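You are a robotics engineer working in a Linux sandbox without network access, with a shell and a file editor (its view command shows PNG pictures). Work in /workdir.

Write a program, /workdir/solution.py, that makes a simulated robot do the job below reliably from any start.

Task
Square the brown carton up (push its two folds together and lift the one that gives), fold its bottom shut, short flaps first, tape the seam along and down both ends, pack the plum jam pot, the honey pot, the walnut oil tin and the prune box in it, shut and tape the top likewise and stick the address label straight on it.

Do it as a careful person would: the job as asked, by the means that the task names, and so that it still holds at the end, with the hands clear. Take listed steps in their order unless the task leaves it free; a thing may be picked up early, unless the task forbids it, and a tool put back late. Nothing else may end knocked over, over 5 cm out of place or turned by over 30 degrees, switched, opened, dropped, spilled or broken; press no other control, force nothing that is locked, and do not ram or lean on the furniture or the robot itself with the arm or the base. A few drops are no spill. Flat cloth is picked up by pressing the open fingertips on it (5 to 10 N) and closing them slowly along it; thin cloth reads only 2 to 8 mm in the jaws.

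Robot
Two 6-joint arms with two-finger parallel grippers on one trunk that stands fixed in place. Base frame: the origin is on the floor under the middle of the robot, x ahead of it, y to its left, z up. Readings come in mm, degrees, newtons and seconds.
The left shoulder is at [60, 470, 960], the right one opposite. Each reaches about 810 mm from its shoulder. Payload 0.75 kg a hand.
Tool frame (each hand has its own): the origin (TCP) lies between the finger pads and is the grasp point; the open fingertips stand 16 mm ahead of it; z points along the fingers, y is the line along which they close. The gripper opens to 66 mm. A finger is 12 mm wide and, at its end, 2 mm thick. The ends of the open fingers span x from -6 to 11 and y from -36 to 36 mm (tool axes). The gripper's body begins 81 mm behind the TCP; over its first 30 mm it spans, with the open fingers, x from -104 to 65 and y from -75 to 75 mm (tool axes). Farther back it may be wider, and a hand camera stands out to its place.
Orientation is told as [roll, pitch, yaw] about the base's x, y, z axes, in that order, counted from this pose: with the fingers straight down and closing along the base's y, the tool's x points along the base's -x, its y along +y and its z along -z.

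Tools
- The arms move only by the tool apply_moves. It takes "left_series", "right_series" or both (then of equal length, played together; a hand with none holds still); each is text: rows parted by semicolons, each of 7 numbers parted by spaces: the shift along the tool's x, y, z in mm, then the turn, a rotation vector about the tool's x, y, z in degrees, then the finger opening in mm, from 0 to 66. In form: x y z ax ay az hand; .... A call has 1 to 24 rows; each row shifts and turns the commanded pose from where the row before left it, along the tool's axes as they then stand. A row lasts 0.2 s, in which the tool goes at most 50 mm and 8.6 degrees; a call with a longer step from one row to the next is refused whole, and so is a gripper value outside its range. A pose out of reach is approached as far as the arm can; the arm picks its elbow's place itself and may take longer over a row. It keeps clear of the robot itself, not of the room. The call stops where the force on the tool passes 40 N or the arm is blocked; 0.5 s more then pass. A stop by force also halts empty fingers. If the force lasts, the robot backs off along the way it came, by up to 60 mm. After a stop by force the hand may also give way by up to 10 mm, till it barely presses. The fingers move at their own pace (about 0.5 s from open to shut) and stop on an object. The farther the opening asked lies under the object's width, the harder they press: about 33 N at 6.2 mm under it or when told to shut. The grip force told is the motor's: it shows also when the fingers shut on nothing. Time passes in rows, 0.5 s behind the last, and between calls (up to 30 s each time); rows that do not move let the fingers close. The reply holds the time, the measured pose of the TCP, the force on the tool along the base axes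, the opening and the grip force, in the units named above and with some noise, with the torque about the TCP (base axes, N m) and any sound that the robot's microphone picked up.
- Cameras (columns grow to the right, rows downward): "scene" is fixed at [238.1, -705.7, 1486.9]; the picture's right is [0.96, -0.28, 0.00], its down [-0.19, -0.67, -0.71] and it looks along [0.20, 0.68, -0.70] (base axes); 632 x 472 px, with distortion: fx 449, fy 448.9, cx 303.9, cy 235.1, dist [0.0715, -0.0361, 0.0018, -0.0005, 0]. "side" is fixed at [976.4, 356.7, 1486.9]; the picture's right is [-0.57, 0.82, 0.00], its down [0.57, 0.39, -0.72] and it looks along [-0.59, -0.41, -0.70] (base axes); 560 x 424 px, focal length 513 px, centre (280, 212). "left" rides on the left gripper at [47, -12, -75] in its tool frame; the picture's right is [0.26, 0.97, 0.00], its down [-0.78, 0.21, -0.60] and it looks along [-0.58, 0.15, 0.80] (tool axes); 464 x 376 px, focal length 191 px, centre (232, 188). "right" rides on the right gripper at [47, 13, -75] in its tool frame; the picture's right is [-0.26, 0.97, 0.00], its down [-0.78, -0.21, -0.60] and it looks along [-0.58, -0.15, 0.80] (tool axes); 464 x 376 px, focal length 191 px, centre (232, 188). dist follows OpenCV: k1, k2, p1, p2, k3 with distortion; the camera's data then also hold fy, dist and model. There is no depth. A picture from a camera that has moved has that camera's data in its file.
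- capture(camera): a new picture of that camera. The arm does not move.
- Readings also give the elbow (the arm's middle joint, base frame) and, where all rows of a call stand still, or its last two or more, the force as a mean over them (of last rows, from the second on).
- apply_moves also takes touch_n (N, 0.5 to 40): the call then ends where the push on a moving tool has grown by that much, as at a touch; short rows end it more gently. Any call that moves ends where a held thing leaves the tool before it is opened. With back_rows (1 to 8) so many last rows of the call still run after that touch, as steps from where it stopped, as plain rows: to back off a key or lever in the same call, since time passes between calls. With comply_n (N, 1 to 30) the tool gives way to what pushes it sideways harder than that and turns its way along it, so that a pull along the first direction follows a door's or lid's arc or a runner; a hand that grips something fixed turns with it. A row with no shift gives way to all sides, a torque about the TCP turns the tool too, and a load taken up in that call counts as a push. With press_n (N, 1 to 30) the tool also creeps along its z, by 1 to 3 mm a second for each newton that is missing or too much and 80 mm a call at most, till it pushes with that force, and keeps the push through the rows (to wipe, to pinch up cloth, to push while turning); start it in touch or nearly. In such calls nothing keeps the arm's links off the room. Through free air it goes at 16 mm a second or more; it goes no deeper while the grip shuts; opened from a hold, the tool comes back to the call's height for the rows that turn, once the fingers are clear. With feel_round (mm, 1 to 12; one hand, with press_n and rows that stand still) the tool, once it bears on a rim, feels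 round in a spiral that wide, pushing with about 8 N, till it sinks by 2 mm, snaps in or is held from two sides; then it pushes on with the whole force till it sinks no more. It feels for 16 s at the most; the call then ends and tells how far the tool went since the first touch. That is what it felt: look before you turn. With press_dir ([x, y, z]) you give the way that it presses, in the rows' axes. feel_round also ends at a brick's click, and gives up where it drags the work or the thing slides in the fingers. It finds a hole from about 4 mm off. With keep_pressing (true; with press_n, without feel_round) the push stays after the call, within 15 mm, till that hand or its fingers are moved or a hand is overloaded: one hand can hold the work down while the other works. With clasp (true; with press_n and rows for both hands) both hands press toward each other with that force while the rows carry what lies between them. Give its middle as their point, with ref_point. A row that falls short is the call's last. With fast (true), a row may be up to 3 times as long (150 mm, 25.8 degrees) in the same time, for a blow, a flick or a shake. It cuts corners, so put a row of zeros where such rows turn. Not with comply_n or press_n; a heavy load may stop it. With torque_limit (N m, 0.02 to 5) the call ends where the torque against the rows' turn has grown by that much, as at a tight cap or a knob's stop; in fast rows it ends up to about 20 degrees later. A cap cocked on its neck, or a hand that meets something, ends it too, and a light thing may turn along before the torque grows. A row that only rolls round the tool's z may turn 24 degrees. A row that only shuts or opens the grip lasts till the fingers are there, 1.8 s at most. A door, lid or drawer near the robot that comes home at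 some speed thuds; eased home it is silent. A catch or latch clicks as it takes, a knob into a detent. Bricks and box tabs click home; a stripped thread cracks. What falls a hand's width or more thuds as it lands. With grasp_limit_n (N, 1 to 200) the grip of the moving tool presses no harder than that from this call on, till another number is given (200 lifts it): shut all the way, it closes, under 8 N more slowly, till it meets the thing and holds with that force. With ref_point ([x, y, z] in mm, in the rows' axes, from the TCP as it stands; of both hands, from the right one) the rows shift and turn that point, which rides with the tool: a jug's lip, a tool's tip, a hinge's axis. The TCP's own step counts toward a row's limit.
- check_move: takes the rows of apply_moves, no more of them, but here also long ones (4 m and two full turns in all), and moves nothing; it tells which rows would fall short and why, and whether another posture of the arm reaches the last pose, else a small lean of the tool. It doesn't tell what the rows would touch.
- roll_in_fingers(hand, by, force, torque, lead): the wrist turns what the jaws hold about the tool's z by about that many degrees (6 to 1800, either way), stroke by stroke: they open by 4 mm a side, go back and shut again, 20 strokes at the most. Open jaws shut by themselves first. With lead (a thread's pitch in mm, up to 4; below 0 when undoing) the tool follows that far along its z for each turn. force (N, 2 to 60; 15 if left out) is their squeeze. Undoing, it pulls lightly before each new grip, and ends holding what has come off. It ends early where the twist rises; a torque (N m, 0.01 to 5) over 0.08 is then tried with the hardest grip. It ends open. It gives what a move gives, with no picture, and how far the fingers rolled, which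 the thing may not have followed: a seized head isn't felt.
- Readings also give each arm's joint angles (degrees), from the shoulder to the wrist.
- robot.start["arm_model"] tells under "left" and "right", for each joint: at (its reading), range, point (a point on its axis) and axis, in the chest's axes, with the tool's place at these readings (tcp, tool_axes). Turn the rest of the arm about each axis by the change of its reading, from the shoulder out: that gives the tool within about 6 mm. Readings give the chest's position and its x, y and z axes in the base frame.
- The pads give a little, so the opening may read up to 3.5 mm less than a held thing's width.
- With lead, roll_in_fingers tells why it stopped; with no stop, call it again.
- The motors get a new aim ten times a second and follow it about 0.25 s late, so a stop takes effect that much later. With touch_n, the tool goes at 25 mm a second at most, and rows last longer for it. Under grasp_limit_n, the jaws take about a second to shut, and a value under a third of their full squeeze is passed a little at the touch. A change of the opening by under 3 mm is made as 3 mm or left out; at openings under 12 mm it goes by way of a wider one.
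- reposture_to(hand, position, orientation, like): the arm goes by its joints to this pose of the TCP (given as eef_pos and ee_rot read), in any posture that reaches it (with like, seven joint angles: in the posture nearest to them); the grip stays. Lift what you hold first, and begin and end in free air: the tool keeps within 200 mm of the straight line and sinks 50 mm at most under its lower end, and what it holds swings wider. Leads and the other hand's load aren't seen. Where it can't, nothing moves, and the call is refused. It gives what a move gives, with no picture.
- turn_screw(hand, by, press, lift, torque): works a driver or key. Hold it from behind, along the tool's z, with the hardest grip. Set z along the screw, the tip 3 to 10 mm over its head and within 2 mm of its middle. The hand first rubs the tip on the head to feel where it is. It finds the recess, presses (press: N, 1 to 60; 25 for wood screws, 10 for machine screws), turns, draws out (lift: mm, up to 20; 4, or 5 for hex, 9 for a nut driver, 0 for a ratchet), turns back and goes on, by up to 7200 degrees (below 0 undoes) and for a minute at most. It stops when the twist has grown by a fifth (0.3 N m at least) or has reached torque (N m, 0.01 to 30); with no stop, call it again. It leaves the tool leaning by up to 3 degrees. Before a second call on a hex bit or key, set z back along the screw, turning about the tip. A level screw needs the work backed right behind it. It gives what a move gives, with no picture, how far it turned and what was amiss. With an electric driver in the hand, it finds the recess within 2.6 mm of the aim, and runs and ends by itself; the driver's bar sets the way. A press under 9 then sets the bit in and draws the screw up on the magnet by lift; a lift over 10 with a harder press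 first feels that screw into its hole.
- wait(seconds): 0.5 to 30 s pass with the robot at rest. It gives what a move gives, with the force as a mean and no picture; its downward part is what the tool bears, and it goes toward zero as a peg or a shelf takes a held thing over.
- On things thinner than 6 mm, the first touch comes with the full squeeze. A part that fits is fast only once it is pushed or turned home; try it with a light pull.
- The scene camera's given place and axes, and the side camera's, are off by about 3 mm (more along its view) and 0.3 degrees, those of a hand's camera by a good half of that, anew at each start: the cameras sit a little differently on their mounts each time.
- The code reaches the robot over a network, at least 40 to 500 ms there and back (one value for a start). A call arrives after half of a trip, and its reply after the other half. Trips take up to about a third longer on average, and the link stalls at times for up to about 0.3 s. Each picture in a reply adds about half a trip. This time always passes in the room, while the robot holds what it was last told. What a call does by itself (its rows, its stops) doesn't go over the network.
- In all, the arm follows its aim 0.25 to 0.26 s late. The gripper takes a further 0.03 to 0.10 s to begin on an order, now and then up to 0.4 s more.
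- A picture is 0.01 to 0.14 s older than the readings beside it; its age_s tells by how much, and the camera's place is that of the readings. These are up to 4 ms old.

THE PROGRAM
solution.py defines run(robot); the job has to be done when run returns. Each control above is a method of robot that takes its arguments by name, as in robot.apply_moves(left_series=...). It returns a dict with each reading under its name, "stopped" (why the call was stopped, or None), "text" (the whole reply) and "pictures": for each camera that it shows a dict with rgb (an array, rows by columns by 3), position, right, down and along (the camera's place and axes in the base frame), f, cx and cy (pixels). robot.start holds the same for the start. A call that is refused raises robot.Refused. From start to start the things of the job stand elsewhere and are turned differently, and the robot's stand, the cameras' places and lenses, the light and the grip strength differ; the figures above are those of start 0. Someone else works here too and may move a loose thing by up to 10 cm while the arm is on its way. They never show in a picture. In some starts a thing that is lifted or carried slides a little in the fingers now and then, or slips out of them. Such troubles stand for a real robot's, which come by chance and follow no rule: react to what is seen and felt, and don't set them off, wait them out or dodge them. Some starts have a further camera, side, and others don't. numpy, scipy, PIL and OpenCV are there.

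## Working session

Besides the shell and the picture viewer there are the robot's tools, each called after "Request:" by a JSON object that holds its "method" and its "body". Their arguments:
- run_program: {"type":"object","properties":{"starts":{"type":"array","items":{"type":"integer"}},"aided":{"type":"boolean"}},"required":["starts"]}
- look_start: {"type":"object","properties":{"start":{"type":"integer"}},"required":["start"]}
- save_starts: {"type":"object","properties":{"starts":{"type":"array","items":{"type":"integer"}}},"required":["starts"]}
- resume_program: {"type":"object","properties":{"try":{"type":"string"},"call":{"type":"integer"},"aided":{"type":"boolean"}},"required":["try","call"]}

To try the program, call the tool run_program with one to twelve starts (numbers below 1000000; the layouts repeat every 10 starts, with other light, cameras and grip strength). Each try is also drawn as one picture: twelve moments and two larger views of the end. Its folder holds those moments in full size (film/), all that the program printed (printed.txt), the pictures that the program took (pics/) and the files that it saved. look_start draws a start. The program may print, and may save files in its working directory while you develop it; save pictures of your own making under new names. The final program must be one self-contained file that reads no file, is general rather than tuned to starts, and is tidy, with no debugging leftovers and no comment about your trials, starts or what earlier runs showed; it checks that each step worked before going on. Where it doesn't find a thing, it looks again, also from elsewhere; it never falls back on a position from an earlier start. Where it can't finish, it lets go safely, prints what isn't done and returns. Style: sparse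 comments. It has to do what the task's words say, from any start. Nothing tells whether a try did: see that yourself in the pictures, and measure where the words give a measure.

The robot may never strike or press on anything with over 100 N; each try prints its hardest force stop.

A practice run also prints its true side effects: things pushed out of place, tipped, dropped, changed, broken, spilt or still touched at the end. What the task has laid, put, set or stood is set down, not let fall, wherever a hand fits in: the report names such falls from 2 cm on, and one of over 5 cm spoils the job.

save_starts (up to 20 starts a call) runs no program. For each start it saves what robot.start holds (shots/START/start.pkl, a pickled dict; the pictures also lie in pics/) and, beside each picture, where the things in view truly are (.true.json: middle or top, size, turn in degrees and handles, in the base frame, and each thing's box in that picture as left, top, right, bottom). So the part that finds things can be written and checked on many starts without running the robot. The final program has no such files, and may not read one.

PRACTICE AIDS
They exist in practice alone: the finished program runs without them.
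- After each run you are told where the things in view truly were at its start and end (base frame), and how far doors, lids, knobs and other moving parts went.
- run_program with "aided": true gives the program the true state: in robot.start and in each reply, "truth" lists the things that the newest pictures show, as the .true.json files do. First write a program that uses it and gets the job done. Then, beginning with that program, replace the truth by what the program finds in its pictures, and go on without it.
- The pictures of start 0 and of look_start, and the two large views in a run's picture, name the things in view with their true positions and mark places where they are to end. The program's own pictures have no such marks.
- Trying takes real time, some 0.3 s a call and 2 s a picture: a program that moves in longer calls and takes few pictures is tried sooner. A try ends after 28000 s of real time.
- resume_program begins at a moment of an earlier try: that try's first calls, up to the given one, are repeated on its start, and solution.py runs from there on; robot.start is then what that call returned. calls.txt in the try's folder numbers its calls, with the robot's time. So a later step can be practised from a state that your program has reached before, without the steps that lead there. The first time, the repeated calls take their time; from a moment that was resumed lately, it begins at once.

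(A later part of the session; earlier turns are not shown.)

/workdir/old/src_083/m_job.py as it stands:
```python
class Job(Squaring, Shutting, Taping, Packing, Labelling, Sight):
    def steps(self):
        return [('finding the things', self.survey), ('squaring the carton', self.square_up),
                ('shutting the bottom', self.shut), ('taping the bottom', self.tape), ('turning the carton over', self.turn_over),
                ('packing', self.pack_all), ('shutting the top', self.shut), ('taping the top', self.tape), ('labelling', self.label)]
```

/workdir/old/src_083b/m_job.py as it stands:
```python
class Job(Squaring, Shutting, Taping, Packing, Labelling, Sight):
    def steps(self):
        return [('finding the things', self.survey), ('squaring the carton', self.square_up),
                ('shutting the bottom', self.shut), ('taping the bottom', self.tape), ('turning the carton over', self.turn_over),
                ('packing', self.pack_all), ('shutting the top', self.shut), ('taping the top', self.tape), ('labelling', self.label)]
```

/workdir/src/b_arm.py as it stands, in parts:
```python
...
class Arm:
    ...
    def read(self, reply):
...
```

```bash
cd /workdir; cat src/l_label.py src/m_job.py; cat dev/job.py; cat dev/load.py
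```

```text
PINCH = -43.0  # where along the label the fingertips hold it


def held_label(root, values):
    """The outline of a label that droops from the fingers, turned and shifted in them."""
    turn, bend, curl, along, across = values
    flat = THINGS['label'].edges
    flat = placed(Pose(R=rot_z(turn)) @ Pose((along - PINCH, across, 0)), flat[flat[:, 0, 0] > PINCH + 8])
    reach, side, _ = flat[:, 0].T
    edges = np.array([piece @ rot_y(bend + curl * x / 100).T for piece, x in zip(flat, reach)])
    chord = bend + curl * reach / 200
    edges[:, 0] = np.c_[reach * cosd(chord), side, -reach * sind(chord)]
    return placed(root, edges), []


class Labelling:
    @property
    def label_place(self):
        return self.top @ Pose((0, -32, 1))

    def pinching(self, label, along, up, slope):
        """Pose of the right hand at the near end of a label, fingers over and under it."""
        return label @ at_tip(vec(along, 0, up), axes(heading(0, -slope), y=Z))

    def dabbing(self, along, up, across=0):
        return self.label_place @ at_tip(vec(along, across, up), slanted(-110, -45))

    def take_label(self):
        right = self.right
        right.grip = 24
        self.find('label')
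        route = lambda label: [self.pinching(label, *each, 30) for each in ((-72, 60), (-68, 0), (PINCH, 0), (-50, 110))]
        self.close_in(right, 'label', lambda label: [route(label)], wrist=-1)
        label = self.note('label', self.places['label'])
        at = lambda along, up: self.pinching(label, along, up, 30)
        self.lead({right: [at(-72, 40), at(-70, 20), at(-68, 0)]})
        self.settle({right: at(-64, 0)})
        self.settle({right: at(PINCH, 0)}, tolerance=2)
        self.set_grip(right, 0)
        self.move(right, [at(-45, 10), at(-48, 25), at(-50, 50), at(-50, 110)], speed=8)

    def bring_label(self):
        """Holds the label over the carton. Returns how it lies in the fingers, or None if it is not there."""
        right = self.right
        right.load = block((-38, 38), (-40, 0), (16, 110))
        self.travel(right, [self.pinching(self.label_place, *each) for each in ((-40, 110, 10), (-40, 60, 10), (PINCH, 3, 26))], wrist=-1)
        right.unload()
        self.come_to(lambda: {self.left: (30, [self.dabbing(60, 110, 90), self.dabbing(35, 0)])})
        root = right.pose @ Pose(TIP, axes(Y, x=Z))
        match = Match(self.pictures, lambda values: held_label(root, values), (5, 8, 12, 3, 2), 'white')
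        turn, _, _, along, across = match.fit(itertools.product((0, -14, 14), (3,), (20, 45))).values
        return Pose(PINCH * X, rot_z(turn)) @ Pose((along - PINCH, across, 0)) if match.quality > 0.45 else None

    def lay_label(self, offset):
        """The label's far half is laid on the carton and pressed on before the fingers let go of its near end."""
        left, right, dab = self.left, self.right, self.dabbing
        at = lambda *place: self.pinching(self.label_place @ offset.inv, *place)
        self.lead({right: [at(*each) for each in ((-40, 70, 10), (-40, 50, 10), (-41, 35, 12), (-42, 20, 18), (-43, 8, 24), (-43, 5, 25))]}, rest=1)
        self.lead({left: [dab(45, 50, 20), dab(35, 20), (dab(35, 2), 30, -3 * Z)]})
        self.press({left: -8 * Z}, rest=1)
        self.move(right, (right.aim + 5 * Z, 14), rest=2)
        self.move(right, [at(-62, 12, 25), at(-80, 25, 25)], speed=5, rest=1)
        self.move(right, at(-130, 80, 25))
        for along in (10, -15, -45, 50):
            self.move(left, [(left.aim + 20 * Z, 30, 0 * Z), dab(along, 18)])
            self.move(left, (dab(along, 0), 30, -8 * Z), rest=1)
        self.move(left, [(left.aim + 30 * Z, 30, 0 * Z), dab(0, 120, 40)])

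    def check_label(self):
        for attempt in range(3):
            picture = self.peer(self.left, self.label_place.p, 220, attempt)
            self.look()
            match = THINGS['label'].refine([picture, *self.pictures], self.label_place + Z, (0, -15, 15), rise=2)
            if match.good:
                return require(match.pose.gap(self.label_place)[1] < 6, 'the label is stuck on askew')
        raise Failure('the label is not to be seen on the carton')

    def label(self):
        for attempt in range(3):
            self.take_label()
            offset = self.bring_label()
            if offset or not self.spot('label', self.views() + [self.peer(self.right, self.places['label'].p)]):
                break
        self.lay_label(offset or self.bring_label() or Pose())
        self.check_label()
class Job(Squaring, Shutting, Taping, Turning, Packing, Labelling, Sight):
    def steps(self):
        return [('find the things', self.survey), ('square the carton up', self.square_up),
                ('shut the bottom', self.shut), ('tape the bottom', self.tape), ('turn the carton over', self.turn_over),
                ('pack the goods', self.pack_all), ('shut the top', self.shut), ('tape the top', self.tape),
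                ('stick the label on', self.label)]

    def clear_hands(self):
        """Lets go of what the fingers still hold or press and takes the hands away."""
        for arm in self.arms:
            with contextlib.suppress(Failure):
                self.move(arm, (arm.aim, max(arm.grip, min(OPEN, arm.width + 14)), 0 * Z), rest=3)
                arm.unload()
                self.back_off(arm)


def run(robot):
    job = Job(robot)
    steps = job.steps()
    for number, (_, step) in enumerate(steps):
        try:
            step()
        except Failure as failure:
            job.clear_hands()
            print(f'Stopped because {failure}. Not done:', '; '.join(name for name, _ in steps[number:]))
            return
    job.clear_hands()
    print('The carton is packed, taped and labelled.')
# Watch: the real Job, logging (against the truth if aided) into dev.txt. DryJob: no pictures, for dev/dry.py
import traceback,contextlib
def fc(c): return (c.pose.p,c.pose.R,c.shear,dict(c.folds),c.taped)
def uc(t): return Carton(Pose(t[0],t[1]),*t[2:])
def where(k=2):
    f=sys._getframe(k); o=[]
    while f and len(o)<2:
        if '/src/' in f.f_code.co_filename and f.f_code.co_name not in('look','expect','spot','come_to','look_again','<lambda>','<listcomp>'): o.append(f'{f.f_code.co_name}:{f.f_lineno}')
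        f=f.f_back
    return o[0] if o else '?'
TRUE_NAME={'label':'address label','tape gun':'red tape gun'}
def true_place(T,name,guess):
    if name=='tape gun': return true_gun(T,guess)
    t=T[TRUE_NAME.get(name,name)]; return Pose(vec(*t['centre'])-(GOODS[name][2]/2*Z if name in GOODS else 0),rot_z(guess.yaw+wrap(t['yaw']+90-guess.yaw,180)))
def cerr(c,t):
    d=t.pose.inv@c.pose.p; tilt=norm(to_rotvec(c.pose.R@t.pose.R.T)[:2]); yaw=to_rotvec(c.pose.R@t.pose.R.T)[2]
    f={f"{s[0]}{'t' if e>0 else 'b'}":round(v-t.folds[s,e]) for (s,e),v in c.folds.items() if abs(v-t.folds[s,e])>4}
    worst=max(norm(c.points()-t.points()))
    return worst,f"err{(c.pose.p-t.pose.p).round(1).tolist()} yaw{yaw:.1f} tilt{tilt:.0f} sh{c.shear-t.shear:.1f} {f or ''} worst{worst:.0f}"
def read_truth(run):
    o={}; f=open(f'/workdir/runs/{run}/truth.pkl','rb')
    while True:
        try: n,t=pickle.load(f); o[n]=t
        except EOFError: return o
class Watch(DevMixin,Job):
    hybrid=False; gauge=Pose(); _recent=(); _seen={}; _match=None; known={}; _fits=0; _qs=()
    def call(s,control,**k):
        r=super().call(control,**k)
        if r.get('truth'): pickle.dump((s.n,s.truth),open('truth.pkl','ab'))
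        if control=='capture' and r.get('truth'):
            s._seen={**s._seen,**s.truth}
            for n,t in s.truth.items():
                o=s.known.get(n)
                if o and n in [*GOODS,'red tape gun','address label'] and norm(vec(*t['centre'])-o['centre'])>6 and s.left.grip>0 and s.right.grip>0: print('   MOVED',s.n,n,o['centre'],t['centre'],t['tilt'])
            s.known={**s.known,**s.truth}
        return r
    def view(s,camera,**k):
        v=super().view(camera,**k); s.keep(v); s._recent=[*s._recent[-30:],s.n]; return v
    def true(s,guess):
        if not any(n[:2] in('c','c ') for n in s._seen): return None
        t=true_carton(s._seen,guess.but(s.gauge.inv@guess.pose)); return t.but(s.gauge@t.pose)
    def accept(s,m,*a): s._match=m; s._qs=[*s._qs,m.quality]; return super().accept(m,*a)
    def watched(s,tag,g,f):
        before=s.carton; s._seen={}; n0=s.n; s._qs=[]; t0=time.process_time(); err=None
        try: ok=f()
        except Failure as e: err=e; ok=False
        t=s.true(g); m=s._match; w,e=cerr(s.carton,t) if t else (0,'')
        print(f"{tag}{s.n} {where(3)} {'' if ok is not False else 'UNSEEN '}q{'/'.join(f'{q:.2f}' for q in s._qs)} n{m.support:.0f} {e} {'BAD' if w>9 else ''}\n      {desc(t or s.carton)}")
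        pickle.dump(dict(views=[n for n in s._recent if n>n0][-4:],before=fc(before),guess=fc(g),fit=fc(s.carton),true=t and fc(t),where=where(3)),open(f'look{s.n:04d}.pkl','wb'))
        if err: raise err
        return ok
    def look(s,guess=None): return s.watched('L',guess or s.carton,lambda:Job.look(s,guess))
    def look_again(s,*g): return s.watched('AGAIN',g[0],lambda:Job.look_again(s,*g))
    def review(s,*flaps):
        b=s.carton; super().review(*flaps)
        for f in flaps:
            if b.folds[f]!=s.carton.folds[f]: print(f'REVISED{s.n} {where()} {f} {b.folds[f]:.0f}->{s.carton.folds[f]:.0f}')
    def perr(s,name):
        if TRUE_NAME.get(name,name) not in s.known: return ''
        P=s.places[name]; t=s.gauge@true_place(s.known,name,s.gauge.inv@P); return f"err{(P.p-t.p).round(1).tolist()} yaw{0 if 'pot' in name else wrap(P.yaw-t.yaw):.1f}"
    def spot(s,name,views,*a,**k):
        p=super().spot(name,views,*a,**k); print(f'S{s.n} {where()} {name}',(f'{p.p} {p.yaw:.0f} '+s.perr(name)) if p else 'UNSEEN'); return p
    def align(s,camera):
        m=super().align(camera); print('align',camera,m.values,f'q{m.quality:.2f} n{m.support:.0f}',camera in s.fixed); return m
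    def survey(s):
        t0=time.process_time(); super().survey()
        pickle.dump([(a.offsets,a.base.p,a.base.R,a.mount.p,a.mount.R) for a in s.arms],open('arms.pkl','wb'))
        if s.known:
            ns=[n for n in s.places if n!='tape gun']; A=np.array([true_place(s.known,n,s.places[n]).p for n in ns]); B=np.array([s.places[n].p for n in ns])
            mk=lambda x:Pose(vec(*x[:2],0)).turned(x[2]*Z,vec(470,0,0)); x=least_squares(lambda x:(mk(x)@A-B)[:,:2].ravel(),np.zeros(3),loss='soft_l1').x; s.gauge=mk(x); print('gauge',x,f'cpu{time.process_time()-t0:.0f}')
            s._seen=s.known; t=s.true(s.carton); print('   carton',cerr(s.carton,t)[1],desc(t))
        for n in s.places: print('  ',n,s.places[n].p,round(s.places[n].yaw),s.perr(n))
    def check_hold(s):
        L=s.left; s._seen={}
        try: return super().check_hold()
        finally:
            o=f"H{s.n} {where()} {s.hold.p} g{to_rotvec(s.hold.R@rot_z(180))[1]:.1f} w{L.width} roller{s.top.inv@(L.pose@s.hold.inv.p)}"
            if 'red tape gun' in s._seen:
                g=s.gauge@true_gun(s._seen,s.gauge.inv@L.pose@s.hold.inv); h=g.inv@L.pose; o+=f" TRUE {h.p} {to_rotvec(h.R@rot_z(180))} roller{s.top.inv@g.p}"
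            print(o)
    def set_grip(s,arm,width,**k):
        r=super().set_grip(arm,width,**k)
        if width==0: print(f'   grip{s.n} {where()} {arm.name[0]} w{arm.width}')
        return r
    def is_taped(s):
        r=super().is_taped(); faces=[Pose((a,0,2)) for a in (-80,0,80)]+[Pose((113.5*g,0,-18),rot_y(90*g)) for g in (1,-1)]
        print(f'TAPED{s.n}',r,[[round(float(x),2) for x in tape_shown(s.pictures,s.top@f)] for f in faces]); return r
    def bear(s,*a,**k):
        r=super().bear(*a,**k); print(f'   bear{s.n} {where()} {norm(s.left.pose@TIP-s.right.pose@TIP):.0f}' + ('' if r else ' LOST')); return r
    def bring_label(s):
        r=super().bring_label(); print(f'LABEL{s.n}',r and (r.p,round(r.yaw,1))); return r
def _logged(name,sub=False):
    def f(s,*a,**k):
        if sub and name!='centre' or name=='centre' and not s.is_at(STATIONS[s.end],16,7): s.mark('- '+name)
        r=getattr(Job,name)(s,*a,**k)
        if r is not None and not r: print(f'FALSE{s.n} {name} {[x for x in a if isinstance(x,(str,int))]}')
        return r
    setattr(Watch,name,f)
for _n in 'catch_flap raise_flap spread fold_short_flaps fold_first_flap fold_second_flap hold_seam lower_in'.split(): _logged(_n)
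for _n in 'open_sleeve make_square centre fold_long_flaps take_gun run_tape return_gun roll_over pack press_seam'.split(): _logged(_n,True)
class DryJob(DevMixin,Job):
    def survey(s):
        T={}; layout=int(sys.argv[1])%10; s.fixed={}; s.places={}
        for f in _g.glob(f'/workdir/shots/{layout}/pics/*.true.json')+_g.glob(f'/workdir/shots/1{layout}/pics/*.true.json'):
            for t in json.load(open(f))['things']: T[t['name']]=t
        set_cal(s.arms,pickle.load(open('/workdir/dev/cal3.pkl','rb')))
        for a,q in zip(s.arms,SURVEY[[0,2]]): s.swing(a,q); a.camera=cam_aim(a,0*Z,Z,Y).inv
        c=T['brown carton']; s.assume(lying(*c['centre'][:2],c['yaw']+90))
        x,y,w={0:(724,195,5),5:(710,190,5),6:(703,182,0),7:(708,193,0),8:(708,175,-3),9:(690,187,4)}.get(layout,(692,186,0))
        s.note('tape gun',Pose.placing(vec(103,60.5,0),vec(x-5,y-12,769),rot_z(w)@np.column_stack([Y,X,-Z])))
        for n in [*GOODS,'label']: s.note(n,true_place(T,n,Pose()))
    def view(s,*a,**k): return None
    def mark(s,tag=''): pass
def dry_stubs(G):
    class M:
        def __init__(s,views,shape,spread,*a,**k): s.values=s.doubt=np.zeros(len(spread)); s.quality=1; s.score=9; s.support=99
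        def fit(s,starts=None): return s
    G['Match']=M; G['tape_shown']=lambda *a:[1]; G['Thing'].tint=lambda *a:1
def main(robot,first=0,last=99,resume=None,hybrid=False,steps=None,cls=None):
    dry=type(robot).__name__=='Fake'; cls=(cls if cls and issubclass(cls,DryJob) else DryJob) if dry else cls or Watch; t0=time.time(); out='all done'
    if dry: dry_stubs(globals())
    with contextlib.redirect_stdout(sys.stdout if dry else open('dev.txt','w',buffering=1)):
        b=cls.resume(robot,*resume) if resume and not dry else cls(robot)
        for k,(name,step) in enumerate(steps(b) if steps and not dry else b.steps()):
            if not (first<=k<=last or dry): continue
            try: step()
            except Exception as e:
                if dry: raise
                out=f'FAILED {name} at {b.n}: {e!r}'; print(out,''.join(traceback.format_tb(e.__traceback__)[-6:]))
                try: b.views(*b.arms)
                except Exception: pass
                break
            b.mark(f'{k} {name} real{time.time()-t0:.0f} cpu{time.process_time():.0f}')
        b.clear_hands()
    print(out); return b
import glob as _g
for _f in sorted(_g.glob('/workdir/src/*.py')): exec(compile(open(_f).read(),_f,'exec'))
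import pickle,os,json,time,sys
np.set_printoptions(precision=1,suppress=True,linewidth=200)
def fake_body(n):
    class R: start=pickle.load(open(f'/workdir/shots/{n}/start.pkl','rb'))
    return Body(R)
def set_cal(arms,values):
    for arm,own in zip(arms,values.reshape(2,18)):
        arm.offsets, arm.mount = own[:6], Pose.small(own[12:]); arm.base = Pose(arm.shoulder) @ Pose.small(own[6:12]) @ Pose(-arm.shoulder); arm.pose=arm.pose_at(arm.q)
def ortho(v,z,x0,x1,y0,y1,s,grid=50):
    xs=np.arange(x1,x0,-1/s); ys=np.arange(y1,y0,-1/s)
    P=np.stack([*np.meshgrid(xs,ys,indexing='ij'),np.full((len(xs),len(ys)),z)],-1); uv=v.project(P).astype(np.float32)
    im=cv2.remap(v.rgb[:,:,::-1].copy(),uv[...,0],uv[...,1],cv2.INTER_CUBIC)
    if grid:
        for x in range(int(np.ceil(x0/grid)*grid),int(x1),grid):
            cv2.line(im,(0,int((x1-x)*s)),(im.shape[1],int((x1-x)*s)),(255,255,0),1); cv2.putText(im,str(x),(2,int((x1-x)*s)-2),0,0.4,(255,255,255))
        for y in range(int(np.ceil(y0/grid)*grid),int(y1),grid):
            cv2.line(im,(int((y1-y)*s),0),(int((y1-y)*s),im.shape[0]),(255,255,0),1); cv2.putText(im,str(y),(int((y1-y)*s)+2,12),0,0.4,(255,255,255))
    return im
def tile(ims,cols,path='/workdir/tmp/a.png',scale=1):
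    h=max(i.shape[0] for i in ims); w=max(i.shape[1] for i in ims)
    ims=[cv2.copyMakeBorder(i,0,h-i.shape[0],0,w-i.shape[1],0) for i in ims]; ims+=[np.zeros_like(ims[0])]*(-len(ims)%cols)
    im=np.vstack([np.hstack(ims[i:i+cols]) for i in range(0,len(ims),cols)])
    cv2.imwrite(path,cv2.resize(im,None,fx=scale,fy=scale,interpolation=cv2.INTER_AREA if scale<1 else cv2.INTER_CUBIC))
def load_view(path):
    d=pickle.load(open(path,'rb')); v=View.__new__(View); v.__dict__.update(d); v.pose=Pose(*d['pose']); v.arm=d['arm']; v.name=v.arm or ('scene' if v.rgb.shape[1]>600 else 'side')
    if 'free' in d: v.image=np.dstack([cv2.GaussianBlur(v.rgb,(0,0),0.6),cv2.imdecode(d['free'],0)])
    return v
class DevMixin:
    """call counting, marks, truth, saved views"""
    n=0; truth={}
    def call(s,control,**k):
        r=super().call(control,**k); s.n+=1; s.last=r; s.last_control=control
        if r.get('truth'): s.truth={t['name'].replace('brown carton','c'):t for t in r['truth']}
        if control!='capture':
            pickle.dump((s.n,r['t'],bool(r.get('stopped')),[(a.q,a.aim_q,a.force,np.array(r.get(a.name+'_torque',[0,0,0])),a.width) for a in s.arms]),open('log.pkl','ab'))
            extra=[l for l in r['text'].split('\n') if l.strip() and not l.startswith(('t:','left_','right_','chest')) and 'joints allow' not in l and 'stops so far' not in l]
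            if extra or r.get('stopped'): print('  >>',s.n,str(r.get('stopped'))[:70],[e[:110] for e in extra if not e.startswith('stopped')])
        return r
    def mark(s,tag=''):
        if s.last_control=='capture': s.call('wait',seconds=0.5)
        def flat(o):
            if isinstance(o,Pose): return ('#P',o.p,o.R)
            if isinstance(o,Arm): return ('#A',o.name)
            if isinstance(o,dict): return {flat(k):flat(v) for k,v in o.items()}
            if isinstance(o,list): return [flat(v) for v in o]
            if type(o).__name__ in globals() and hasattr(o,'__dict__') and not isinstance(o,type): return ('#O',type(o).__name__,flat(o.__dict__))
            if isinstance(o,tuple): return ('#T',tuple(flat(v) for v in o))
            return o
        st=flat({k:v for k,v in s.__dict__.items() if k not in('robot','last','arms','left','right','pictures') and k[0]!='_'}); arms=[flat(a.__dict__) for a in s.arms]
        pickle.dump((st,arms),open(f'state_{s.n}.pkl','wb')); print('MARK',tag,s.n)
    @classmethod
    def resume(cls,robot,run,n):
        s=cls.__new__(cls); st,arms=pickle.load(open(f'/workdir/runs/{run}/state_{n}.pkl','rb'))
        s.arms=[Arm.__new__(Arm),Arm.__new__(Arm)]; s.left,s.right=s.arms
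        def un(o):
            if isinstance(o,tuple):
                if o[0]=='#P': return Pose(o[1],o[2])
                if o[0]=='#A': return s.arms[o[1]=='right']
                if o[0]=='#T': return tuple(un(v) for v in o[1])
                if o[0]=='#O': x=globals()[o[1]].__new__(globals()[o[1]]); x.__dict__.update(un(o[2])); return x
            if isinstance(o,dict): return {un(k):un(v) for k,v in o.items()}
            if isinstance(o,list): return [un(v) for v in o]
            return o
        for a,d in zip(s.arms,arms): a.__dict__.update(un(d))
        s.__dict__.update(un(st)); s.robot=robot
        for a in s.arms:
            if not hasattr(a,'sent'): a.sent=a.aim_nominal; a.push=np.zeros(3); a.push_at=TIP
            if not hasattr(a,'lag'): a.lag=np.zeros(3)
            if not hasattr(a,'slip'): a.slip=np.zeros(6)
            if not hasattr(a,'load'): a.load=np.zeros((0,3))
        if not hasattr(s,'things'): s.things={'goods':[(Pose((450,310,770)),vec(130,100,32))],'gun':[(Pose((677,211,769)),vec(63,154,29))],'feeder':[(Pose((445,-340,778)),vec(80,60,38))]}
        if robot is not None: s.last=robot.start
        return s
    def pic(s,cam,tag=None):
        name=cam if isinstance(cam,str) else cam.name
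        return s.view(name)
    def keep(s,v,tag=None):
        pickle.dump(dict(free=cv2.imencode('.png',v.image[...,3])[1],q=getattr(v,'q',None),on_tool=v.arm and (v.on_tool.p,v.on_tool.R),qs=[a.q for a in s.arms],rgb=v.rgb,lens=v.lens,dist=v.dist,pose=(v.pose.p,v.pose.R),arm=v.arm and v.arm.name,truth=s.truth,tools=[(a.pose.p,a.pose.R,a.width) for a in s.arms]),open(f'v{s.n:04d}{"_"+tag if tag else ""}.pkl','wb'))
    def show(s,tag='',*names):
        o=[''.join(w[0] for w in n.split()[1:])+f"={t['now']:.0f}" for n,t in s.truth.items() if 'now' in t]
        c=s.truth.get('c'); print(tag,s.n,(c['centre'],c['yaw'],c['tilt']) if c else '',' '.join(o),*[(t['centre'],t['yaw'],t['tilt']) for n,t in s.truth.items() if any(k in n for k in names)])
    def snap(s,tag='',guess=None,cams=('scene',)):
        t={}
        for c in cams: s.pic(c); t.update(s.truth)
        s.truth=t
        if type(s.robot).__name__=='Fake': s.c=guess or s.c; s.things['carton']=s.c.boxes(); return s.c
        s.c=true_carton(t,guess or s.c); s.things['carton']=s.c.boxes(); print(tag,s.n,desc(s.c)); return s.c
    def st(s,a,tag=''): print(' ',tag,a.name[0],a.pose.p,'e',a.pose.p-a.aim.p,'de',to_rotvec(a.pose.R@a.aim.R.T),'f',a.force,'w',a.width,'q',a.q.round().astype(int))
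    def goto(s,a,pose,flip=False):
        q=[q for q in a.solutions(pose) if (q[4]<0)==flip]
        if not q: raise Failure(f'no posture {pose.p}')
        s.swing(a,q[0])
class Dev(DevMixin,Traveller):
    @classmethod
    def fresh(cls,robot,n):
        s=cls(robot); set_cal(s.arms,pickle.load(open(f'/workdir/dev/cal{n}.pkl','rb')))
        dx,dy,dw={3:(2,-6,-0.6),14:(5.5,0.5,0.3)}[n]; g=(Pose((473+dx,-40+dy,0),rot_z(dw))@Pose((-473,40,0))).inv
        for a in s.arms: a.base=g@a.base; a.pose=a.pose_at(a.q)
        return s
def tip(p,R): return Pose.placing(TIP,np.asarray(p,float),R)
def cam_aim(a,pos,target,down):
    cam=Pose(vec(47,-12,-75),axes(vec(-.58,.15,.8),x=vec(.26,.97,0))) if a.name=='left' else Pose(vec(47,13,-75),axes(vec(-.58,-.15,.8),x=vec(-.26,.97,0)))
    return Pose(pos,axes(np.asarray(target,float)-pos,y=np.asarray(down,float)))@cam.inv
def gunpose(p,az,beta):
    t=heading(az); return Pose(p,np.column_stack([cosd(beta)*t+sind(beta)*Z,-sind(beta)*t+cosd(beta)*Z,np.cross(t,Z)]))
def look_pose(a,pos,target,down=Z,off=18):
    P=cam_aim(a,pos,target,down); right=unit(np.cross(down,np.asarray(target,float)-pos))
    return P.turned(-off*right,np.asarray(pos,float))
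def rate(a,poses):
    o=[]
    for q in a.solutions(poses[0]):
        p=a.track(dense(poses),q)
        if p is not None: o.append((round(min(a.margin(x) for x in p)),round(min(abs(x[4]) for x in p)),bool(q[4]<0),p))
    return o
def gap(a,qa,ga,c,qc,gc):
    from scipy.spatial.distance import cdist
    (A,ra),(B,rb)=a.shell(qa,ga),c.shell(qc,gc); return (cdist(A,B)-ra[:,None]-rb).min()
def read_log(run):
    o=[]; f=open(_g.glob(f'/workdir/runs/{run}*/log.pkl')[0],'rb')
    while True:
        try: o.append(pickle.load(f))
        except EOFError: return o
def jac(a,q):
    P=a.nominal(q); J=[]
    for e in np.eye(6):
        Q=a.nominal(q+0.01*e); J.append(np.r_[(Q.p-P.p)/1000/np.radians(0.01),to_rotvec(Q.R@P.R.T)/0.01])
    return np.array(J).T
def true_carton(truth,guess):
    """fit the model to the listed parts"""
    obs=[]; folds=dict(guess.folds); sh=guess.shear
    for n,t in truth.items():
        w=n.split()
        if w[0]!='c' or len(w)==2: continue
        if len(w)==1: obs.append((lambda c:c.wall('front').p,t['centre']))
        elif w[2]=='wall': obs.append((lambda c,s=w[1]:c.wall(s).p,t['centre'])); sh=t['now'] if w[1]!='back' else 180-t['now']
        else:
            e=TOP if w[2]=='top' else BOTTOM; folds[w[1],e]=t['now']
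            obs.append((lambda c,s=w[1],e=e:c.hinge(s,e).p,t['pivot'])); obs.append((lambda c,s=w[1],e=e:c.flap(s,e)@vec(0,0,38),t['centre']))
    mk=lambda x:Carton(guess.pose@Pose.small(x),sh,folds)
    r=least_squares(lambda x:np.concatenate([f(mk(x))-p for f,p in obs]+[1e-3*x]),np.zeros(6))
    if np.abs(r.fun).max()>2.5: print('  truth fit',np.abs(r.fun).max().round(1))
    return mk(r.x)
def desc(c):
    P=c.pose; return f"p{P.p} az{P.yaw:.1f} up{P.R[:,2].round(2).tolist()} sh{c.shear:.0f} "+' '.join(f"{s[0]}{'t' if e>0 else 'b'}={v:.0f}" for (s,e),v in c.folds.items() if abs(v)>2)
def lying(x,y,yaw=0,shear=2): 
    c=Carton(Pose(R=axes(X,x=Y)),shear); return c.but(Pose((x,y,742),rot_z(yaw))@Pose(-c.wall('front').p)@c.pose)
def upright(x,y,az,shear=90,folds=None,end=BOTTOM,gap=0): return Carton(Pose((x,y,0),rot_z(az)@rot_x(180*(end==BOTTOM))),shear,folds).resting(gap)
GUNPTS=np.vstack([block((-12,170),(0,30),(-29,29),step=25),block((174,294),(23,43),(-20,20),step=25)]+[vec(103,60,0)+50*heading(a)+Z*z for a in range(0,360,30) for z in (-25,25)])
def true_gun(t,guess):
    t=t['red tape gun']
    def f(x):
        G=guess@Pose.small(x); r=[G@vec(140,50.5,0)-t['centre'],(np.degrees(np.arccos(np.clip(-G.R[2,2],-1,1)))-t['tilt'])*np.ones(1),1e-2*x]
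        if abs(G.R[2,0])<0.93: r.append(cosd(np.degrees(np.arcsin(G.R[2,0])))*wrap(G.yaw-180-t['yaw'])*np.ones(1))
        else: r.append(np.zeros(1))
        if 'handles' in t: r.append(G@vec(234,33.5,0)-t['handles'][0])
        return np.concatenate(r)
    return guess@Pose.small(least_squares(f,np.zeros(6)).x)

def load_survey(run):
    """body with calibration, live views, merged truth"""
    n=int(run.split('start')[1]); b=fake_body(n if n<20 else 0); vs=[]; T={}
    set_cal(b.arms,pickle.load(open(f'/workdir/runs/{run}/cal.pkl','rb')))
    for p in sorted(_g.glob(f'/workdir/runs/{run}/v*.pkl')):
        d=pickle.load(open(p,'rb')); v=View.__new__(View); v.rgb,v.lens,v.dist=d['rgb'],d['lens'],d['dist']; v.arm={'left':b.left,'right':b.right}.get(d['arm']); v.tag=p[:-4].split('_')[-1]; v.truth=d['truth']
        v.name=d['arm'] or ('scene' if v.rgb.shape[1]>600 else 'side'); v.qs=d['qs']; v.widths=[t[2] for t in d['tools']]
        if v.arm: v.q=d['q']; v.on_tool=Pose(*d['on_tool'])
        else: v.told=Pose(*d['pose'])
        v.locate(); vs.append(v); T.update(d['truth'])
    return b,vs,T
def prep(b,v):
    for a,q,w in zip(b.arms,v.qs,v.widths): a.q=q; a.pose=a.pose_at(q); a.width=w
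    v.blot_out([p for a in b.arms for p in a.bodies(a is v.arm)])
def overlay(v,edges,boxes=(),scale=1):
    im=cv2.resize(v.rgb[:,:,::-1].copy(),None,fx=scale,fy=scale,interpolation=cv2.INTER_CUBIC); ok=~hidden(edges[:,0],v.pose.p,boxes)&(v.sample(v.image,edges[None,:,0])[0,:,3]>0)
    for m,t,_ in edges[ok]:
        a,c=((v.project(np.array([m-0.6*t,m+0.6*t]))+0.5)*scale-0.5)*16
        if min(a.min(),c.min())>-5000: cv2.line(im,tuple(a.astype(int)),tuple(c.astype(int)),(255,255,0),1,cv2.LINE_AA,4)
    return im
exec(compile(open('/workdir/dev/job.py').read(),'/workdir/dev/job.py','exec'))
```

```bash
cd /workdir; cat > dev/build.py <<'EOF'
import glob
open('/workdir/tmp/final.py','w').write('\n\n'.join(open(f).read() for f in sorted(glob.glob('/workdir/src/*.py'))))
EOF
cp -r src old/src_088; ls runs | tail -14; cat dev/fl.py dev/vs.py dev/lg.py; python dev/lg.py 088 2 2 64 72 60 | grep -v 'out of reach' | cut -c1-220 | head -120
```

```text
087_start3
087_start4
088_start60
088_start61
088_start62
088_start63
088_start64
088_start65
088_start66
088_start67
088_start68
088_start69
088_start70
088_start72
# python dev/fl.py RUN_startN from to: per call tip, error to aim, force, q2, width of both arms
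import sys
exec(open('/workdir/dev/load.py').read())
run,a,c=sys.argv[1],int(sys.argv[2]),int(sys.argv[3]); which=sys.argv[4] if len(sys.argv)>4 else 'lr'
f=sorted(_g.glob(f'/workdir/runs/{run}/state_*.pkl')); b=Watch.resume(None,run,int(f[0].split('_')[-1][:-4])) if f else Watch.resume(None,*sys.argv[5].split('/'))
I=lambda v:' '.join(f'{x:4.0f}' for x in v)
for n,t,st,arms in read_log(run+'/../'+run):
    if a<=n<=c: print(n,'S' if st else ' ',' | '.join(f"{I(A.pose_at(q)@TIP)} e{I(A.pose_at(q).p-A.pose_at(aq).p)} r{norm(to_rotvec(A.pose_at(q).R@A.pose_at(aq).R.T)):3.0f} f{I(F)} q{I(q[[1,2,4]])} w{w:4.1f}" for A,(q,aq,F,T,w) in zip(b.arms,arms) if A.name[0] in which))
# python dev/vs.py scale cols RUN_startN/n[,n..][:cams] ... -> tmp/a.png ; shows the views of the look that ends at call n (or view n itself), o suffix = overlay fit
import sys
exec(open('/workdir/dev/load.py').read())
sc,cols=float(sys.argv[1]),int(sys.argv[2]); ims=[]
for a in sys.argv[3:]:
    a,_,cams=a.partition(':'); run,ns=a.split('/')
    for n in ns.split(','):
        ov=n.endswith('o'); n=int(n.rstrip('o')); f=f'/workdir/runs/{run}/look{n:04d}.pkl'; d=pickle.load(open(f,'rb')) if os.path.exists(f) else dict(views=[n])
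        for k in d['views']:
            v=load_view(f'/workdir/runs/{run}/v{k:04d}.pkl')
            if cams and v.name not in cams: continue
            im=overlay(v,uc(d['fit']).edges(uc(d['guess'])),uc(d['fit']).boxes()) if ov else v.rgb[:,:,::-1].copy()
            if not v.arm:
                c=np.clip(v.project(vec(420,20,830)).astype(int),(170,138),np.array(im.shape[1::-1])-(170,138)); im=cv2.resize(im[c[1]-138:c[1]+138,c[0]-170:c[0]+170],(464,376),interpolation=cv2.INTER_CUBIC)
            cv2.putText(im,f"{run.replace('_start','/')} {k} {v.name}",(3,14),0,0.5,(255,255,0)); ims.append(im)
tile(ims,cols,scale=sc)
# python dev/lg.py RUN from to [starts..]: dev.txt between two MARK numbers (step indices), compact
import sys,glob,re
run,a,b=sys.argv[1],int(sys.argv[2]),int(sys.argv[3])
for d in sorted(glob.glob(f'/workdir/runs/{run}_start*'),key=lambda d:int(d.split('start')[1])):
    if sys.argv[4:] and d.split('start')[1] not in sys.argv[4:]: continue
    k=None; o=[]; L=open(d+'/dev.txt').read().replace('\n      p',' | p').split('\n')
    k=next((int(l.split()[1]) for l in L if re.match(r'MARK \d',l)),a)
    for l in L:
        if re.match(r'MARK \d',l): k=int(l.split()[1])+1; continue
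        if a<=k<=b and l.strip() and not re.search(r"\['heard: (rip,? ?)+'\]|^  File|^    |grip\d+ approach",l):
            l=re.sub(r' up\[-?0\.0\d?, -?0\.0\d?, -?1\.0\]| tilt0|\'|(?<=\d)\.(?=[ \]])',"",l); o.append(re.sub(' +',' ',l).replace('stopped in row','STOP').replace('the force on the tool passed its limit','force')[:200])
    if o: print('==',d.split('/')[-1]); print('\n'.join(o))
== 088_start60
L242 fold_short_flaps:74 q0.67 n222 err[-1.1, -0.1, 0.1] yaw0.1 sh0.0 {rb: 7} worst9 | p[377 40.3 866.4] az46.5 sh86 fb=-36 bb=-38 rb=-7
L257 fold_short_flaps:79 q0.65 n239 err[-1.0, 0.3, 0.0] yaw0.1 sh-0.0 worst3 | p[377.6 41 866.5] az47.6 sh87 fb=-36 bb=-38 lb=58 rb=59
MARK - fold_long_flaps 258
L272 fold_first_flap:112 q0.68 n148 err[-1.3, 0.4, 0.1] yaw0.3 sh-0.5 worst5 | p[377.6 41 866.4] az47.6 sh87 fb=-36 bb=-38 lb=58 rb=59
L289 fold_first_flap:116 q0.63 n92 err[-1.7, 0.9, 0.2] yaw0.3 sh0.0 {fb: 5, bb: -6, lb: -6, rb: -5} worst8 | p[380.9 38 866.3] az47.5 sh87 ft=-3 fb=-40 bb=54 lb=96 rb=95
L298 fold_first_flap:121 q0.64 n152 err[-0.6, -0.0, 0.2] yaw0.2 sh-0.1 worst3 | p[376 42.3 866.3] az47.3 sh87 fb=-36 bb=90 lb=90 rb=90
L319 fold_second_flap:130 q0.53 n100 err[-0.7, -0.3, 0.4] yaw-0.3 sh0.2 {ft: 5, bt: -6} worst9 | p[379 38.4 866.1] az48.7 sh88 ft=-5 fb=90 bt=6 bb=90 lb=90 rb=90
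L331 hold_seam:143 q0.64 n140 err[-1.1, 0.0, 0.3] yaw0.2 sh-0.2 worst2 | p[372 44.8 866.2] az49.0 sh88 fb=90 bb=90 lb=90 rb=90
== 088_start64
L242 fold_short_flaps:74 q0.56 n136 err[-0.5, -0.2, 0.1] yaw-0.2 sh-0.2 {rb: 5} worst7 | p[379.5 40.3 866.4] az46.0 sh88 fb=-36 bb=-39 rb=-5
L257 fold_short_flaps:79 q0.52 n148 err[-0.4, 0.1, 0.0] yaw-0.1 sh-0.0 {bb: -5} worst6 | p[382.2 45.5 866.5] az47.3 sh87 fb=-36 bb=-39 lb=56 rb=57
MARK - fold_long_flaps 258
L272 fold_first_flap:112 q0.52 n114 err[-1.1, 1.2, 0.1] yaw0.1 sh-0.4 {bb: -5} worst5 | p[382.1 45.5 866.4] az47.4 sh87 fb=-36 bb=-39 lb=56 rb=57
L289 fold_first_flap:116 q0.46 n62 err[-0.5, 1.6, 0.2] yaw0.3 sh0.3 {lb: -6, rb: -5} worst8 | p[385.9 42.5 866.3] az47.4 sh88 ft=-3 fb=-40 bb=53 lb=96 rb=95
L298 fold_first_flap:121 q0.39/0.40 n81 err[22.2, -11.7, 0.4] yaw-1.4 sh0.4 {bt: 8, bb: 26} worst38 BAD | p[363.2 55.8 866.1] az49.2 sh87 fb=-36 bt=-8 bb=64 lb=87 rb=89
 >> 315 STOP 2 (left hand): force a []
 >> 316 STOP 4 (left hand): force a []
L320 fold_second_flap:130 q0.17/0.27 n73 err[60.6, -23.9, 0.0] yaw-14.4 tilt6 sh-2.1 {fb: 75, bb: 69, lb: 8, rb: 8} worst175 BAD | p[324.8 67.9 866.5] az62.3 up[0.1, 0.02, -0.99] sh90 fb=15 bb=21 lb=8
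L332 hold_seam:143 q0.17/0.34 n89 err[106.1, -39.1, 8.4] yaw-29.1 tilt16 sh-2.1 {fb: 83, bb: 70, lb: 8, rb: 8} worst270 BAD | p[279.3 83.1 858.1] az77.5 up[0.27, 0.0, -0.96] sh90 fb=7 bb=20 lb=82 rb=8
== 088_start72
L239 fold_short_flaps:74 q0.62 n173 err[-1.2, -0.3, 0.1] yaw-0.1 sh0.0 {rb: 7} worst8 | p[377.3 41.7 866.4] az45.8 sh89 fb=-36 bb=-39 rb=-7
L254 fold_short_flaps:79 q0.59 n190 err[-0.9, -0.3, 0.1] yaw-0.2 sh0.4 worst3 | p[379.4 42.7 866.4] az47.6 sh87 fb=-36 bb=-39 lb=56 rb=57
MARK - fold_long_flaps 255
L269 fold_first_flap:112 q0.61 n142 err[-1.6, -1.5, 0.2] yaw-0.0 sh-0.2 worst4 | p[379.4 42.7 866.3] az47.6 sh87 fb=-36 bb=-39 lb=56 rb=57
L286 fold_first_flap:116 q0.58 n80 err[-1.0, 1.9, 0.2] yaw0.1 sh0.6 {lb: -6, rb: -6} worst9 | p[382.8 39.4 866.3] az47.6 sh88 ft=-3 fb=-42 bb=49 lb=96 rb=96
L295 fold_first_flap:121 q0.49 n111 err[-0.1, -0.3, 0.9] yaw1.1 sh0.2 {bt: 9, bb: 21} worst27 BAD | p[367.4 57.5 865.6] az47.2 sh87 fb=-36 bt=-9 bb=69 lb=87 rb=89
REVISED295 fold_first_flap:121 (back, -1) 90->71
 >> 310 STOP 4 (left hand): force a []
L317 fold_second_flap:130 q0.14/0.21 n34 err[67.4, -42.4, 0.9] yaw-9.5 tilt13 sh-1.6 {fb: 14, bb: 42} worst118 BAD | p[300 99.7 865.6] az58.5 up[0.22, 0.02, -0.97] sh89 fb=76 bb=29 lb=89 rb=89
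L329 hold_seam:143 q0.22/0.38 n82 err[86.5, -33.0, 7.1] yaw-26.5 tilt9 sh-1.2 {fb: 48, bb: 72, rb: 5} worst190 BAD | p[280.9 90.3 859.4] az75.0 up[0.15, 0.0, -0.99] sh89 fb=42 bb=18 lb=87 rb=85
```

```bash
cd /workdir; for s in 60:288:298 64:288:298 72:285:295; do IFS=: read n a b <<< $s; echo $n; python dev/fl.py 088_start$n $((a-6)) $b r; done; for n in 60 61 62 63 65 66 67 68 69 70; do python dev/lg.py 088 2 2 $n | grep 'first_flap:1\(16\|21\)' | sed 's/.*| p/p/' | tr '\n' '|'; echo; done
```

```text
60
282    412  -25  978 e   1   -0    6 r  1 f   9    4   -4 q  28   83   62 w 0.0
283    402  -15  976 e  -0    1    7 r  1 f  15    6   -1 q  28   84   61 w 0.0
284    396   -9  971 e   1   -1    8 r  1 f   9    1    3 q  28   85   59 w 0.0
285    387   -1  959 e   0   -0    4 r  1 f   5   -2    7 q  29   86   58 w 0.0
290    381    4  959 e  -5    4    4 r  1 f   3    0    6 q  29   86   58 w 0.0
291    378    7  952 e  -8    6    5 r  1 f   5    0    9 q  30   87   57 w 0.0
292    387    0  935 e  -2    1    3 r  1 f   3   -0    9 q  31   87   56 w 0.0
293    387    2  926 e   0    0    4 r  1 f   3    1   11 q  32   88   56 w 0.0
294    386    4  926 e   2    1    6 r  1 f   2    1   15 q  32   88   55 w 0.0
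64
282    414  -17  976 e  -1    1    6 r  1 f  15    7   -2 q  29   82   64 w 0.0
283    407  -11  975 e  -1    0    7 r  1 f  15    6   -2 q  29   82   63 w 0.0
284    403   -5  972 e   2   -2    9 r  1 f   7   -0    3 q  29   83   61 w 0.0
285    391    6  959 e   1    1    5 r  1 f   3   -3    7 q  30   84   59 w 0.0
290    387   10  959 e  -4    5    5 r  1 f   2   -0    6 q  30   84   59 w 0.0
291    383   14  952 e  -9    7    6 r  1 f  -5   -5    8 q  31   84   59 w 0.0
292    397    5  935 e   1    1    3 r  1 f   2   -1    9 q  32   85   59 w 0.0
293    405    2  930 e  14   -6    8 r  2 f   6   -0   14 q  33   85   58 w 0.0
294    399    3  931 e  18  -10   14 r  3 f  12    6   12 q  32   87   56 w 0.0
72
279    413  -24  977 e   0   -0    5 r  1 f  16    7   -1 q  29   83   64 w 0.0
280    404  -15  974 e  -1   -0    5 r  1 f  16    7   -2 q  28   84   62 w 0.0
281    399  -11  971 e   2   -3    6 r  1 f  11    3    1 q  28   85   61 w 0.0
282    391   -3  961 e   3   -4    5 r  1 f   6   -3    6 q  29   86   59 w 0.0
287    381    4  961 e  -6    3    4 r  1 f   2   -2    6 q  29   86   59 w 0.0
288    378   12  952 e  -9    4    5 r  2 f  -9  -10    6 q  30   86   59 w 0.0
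289    391    7  937 e  -1    2    5 r  1 f   0   -2    8 q  32   85   58 w 0.0
290    401   -1  930 e  11   -6    9 r  2 f   5    0   14 q  32   86   57 w 0.0
291    398    1  930 e  18  -10   14 r  3 f   9   -0   16 q  32   88   56 w 0.0
p[380.9 38 866.3] az47.5 sh87 ft=-3 fb=-40 bb=54 lb=96 rb=95|p[376 42.3 866.3] az47.3 sh87 fb=-36 bb=90 lb=90 rb=90|
p[381.9 38.7 866.3] az45.3 sh87 ft=-3 fb=-41 bb=52 lb=96 rb=95|p[378.4 42 866.4] az45.2 sh87 ft=2 fb=-37 bb=90 lb=90 rb=90|
p[382 36.2 866.2] az46.6 sh88 ft=-3 fb=-42 bb=51 lb=97 rb=96|p[378.3 39.5 866.2] az46.7 sh87 fb=-36 bb=90 lb=90 rb=90|
p[381.2 36.3 866.2] az47.5 sh87 ft=-2 fb=-40 bb=50 lb=96 rb=96|p[377.2 39.7 866.3] az47.4 sh87 fb=-36 bb=90 lb=90 rb=90|
p[380.1 35.6 866.3] az45.2 sh89 ft=-3 fb=-41 bb=49 lb=96 rb=96|p[372.9 41.5 866.3] az45.3 sh88 ft=3 fb=-36 bb=90 lb=90 rb=90|
p[381 35.1 866.3] az45.2 sh87 ft=-3 fb=-42 bb=54 lb=97 rb=96|p[375.8 39.8 866.3] az45.2 sh87 fb=-36 bb=90 lb=90 rb=90|
p[385.4 38.4 866.2] az47.0 sh88 ft=-3 fb=-43 bb=54 lb=97 rb=96|p[380.4 42.9 866.3] az47.1 sh87 fb=-36 bb=90 lb=90 rb=90|
p[381 39.9 866.3] az46.7 sh88 fb=-41 bb=52 lb=96 rb=95|p[378.1 43.3 866.3] az46.7 sh88 fb=-36 bb=90 lb=90 rb=90|
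p[382.2 39.5 866.2] az45.4 sh88 ft=-3 fb=-41 bb=53 lb=96 rb=96|p[377.2 44.3 866.3] az45.5 sh87 fb=-37 bb=90 lb=90 rb=90|
p[382.2 39 866.3] az48.4 sh88 fb=-40 bb=50 lb=96 rb=96|p[377.8 42.7 866.3] az48.2 sh88 ft=2 fb=-38 bb=90 lb=90 rb=90|
```

```bash
cd /workdir; python dev/vs.py 1 3 088_start64/289,298 088_start60/298 
```

```text
(no output)
```

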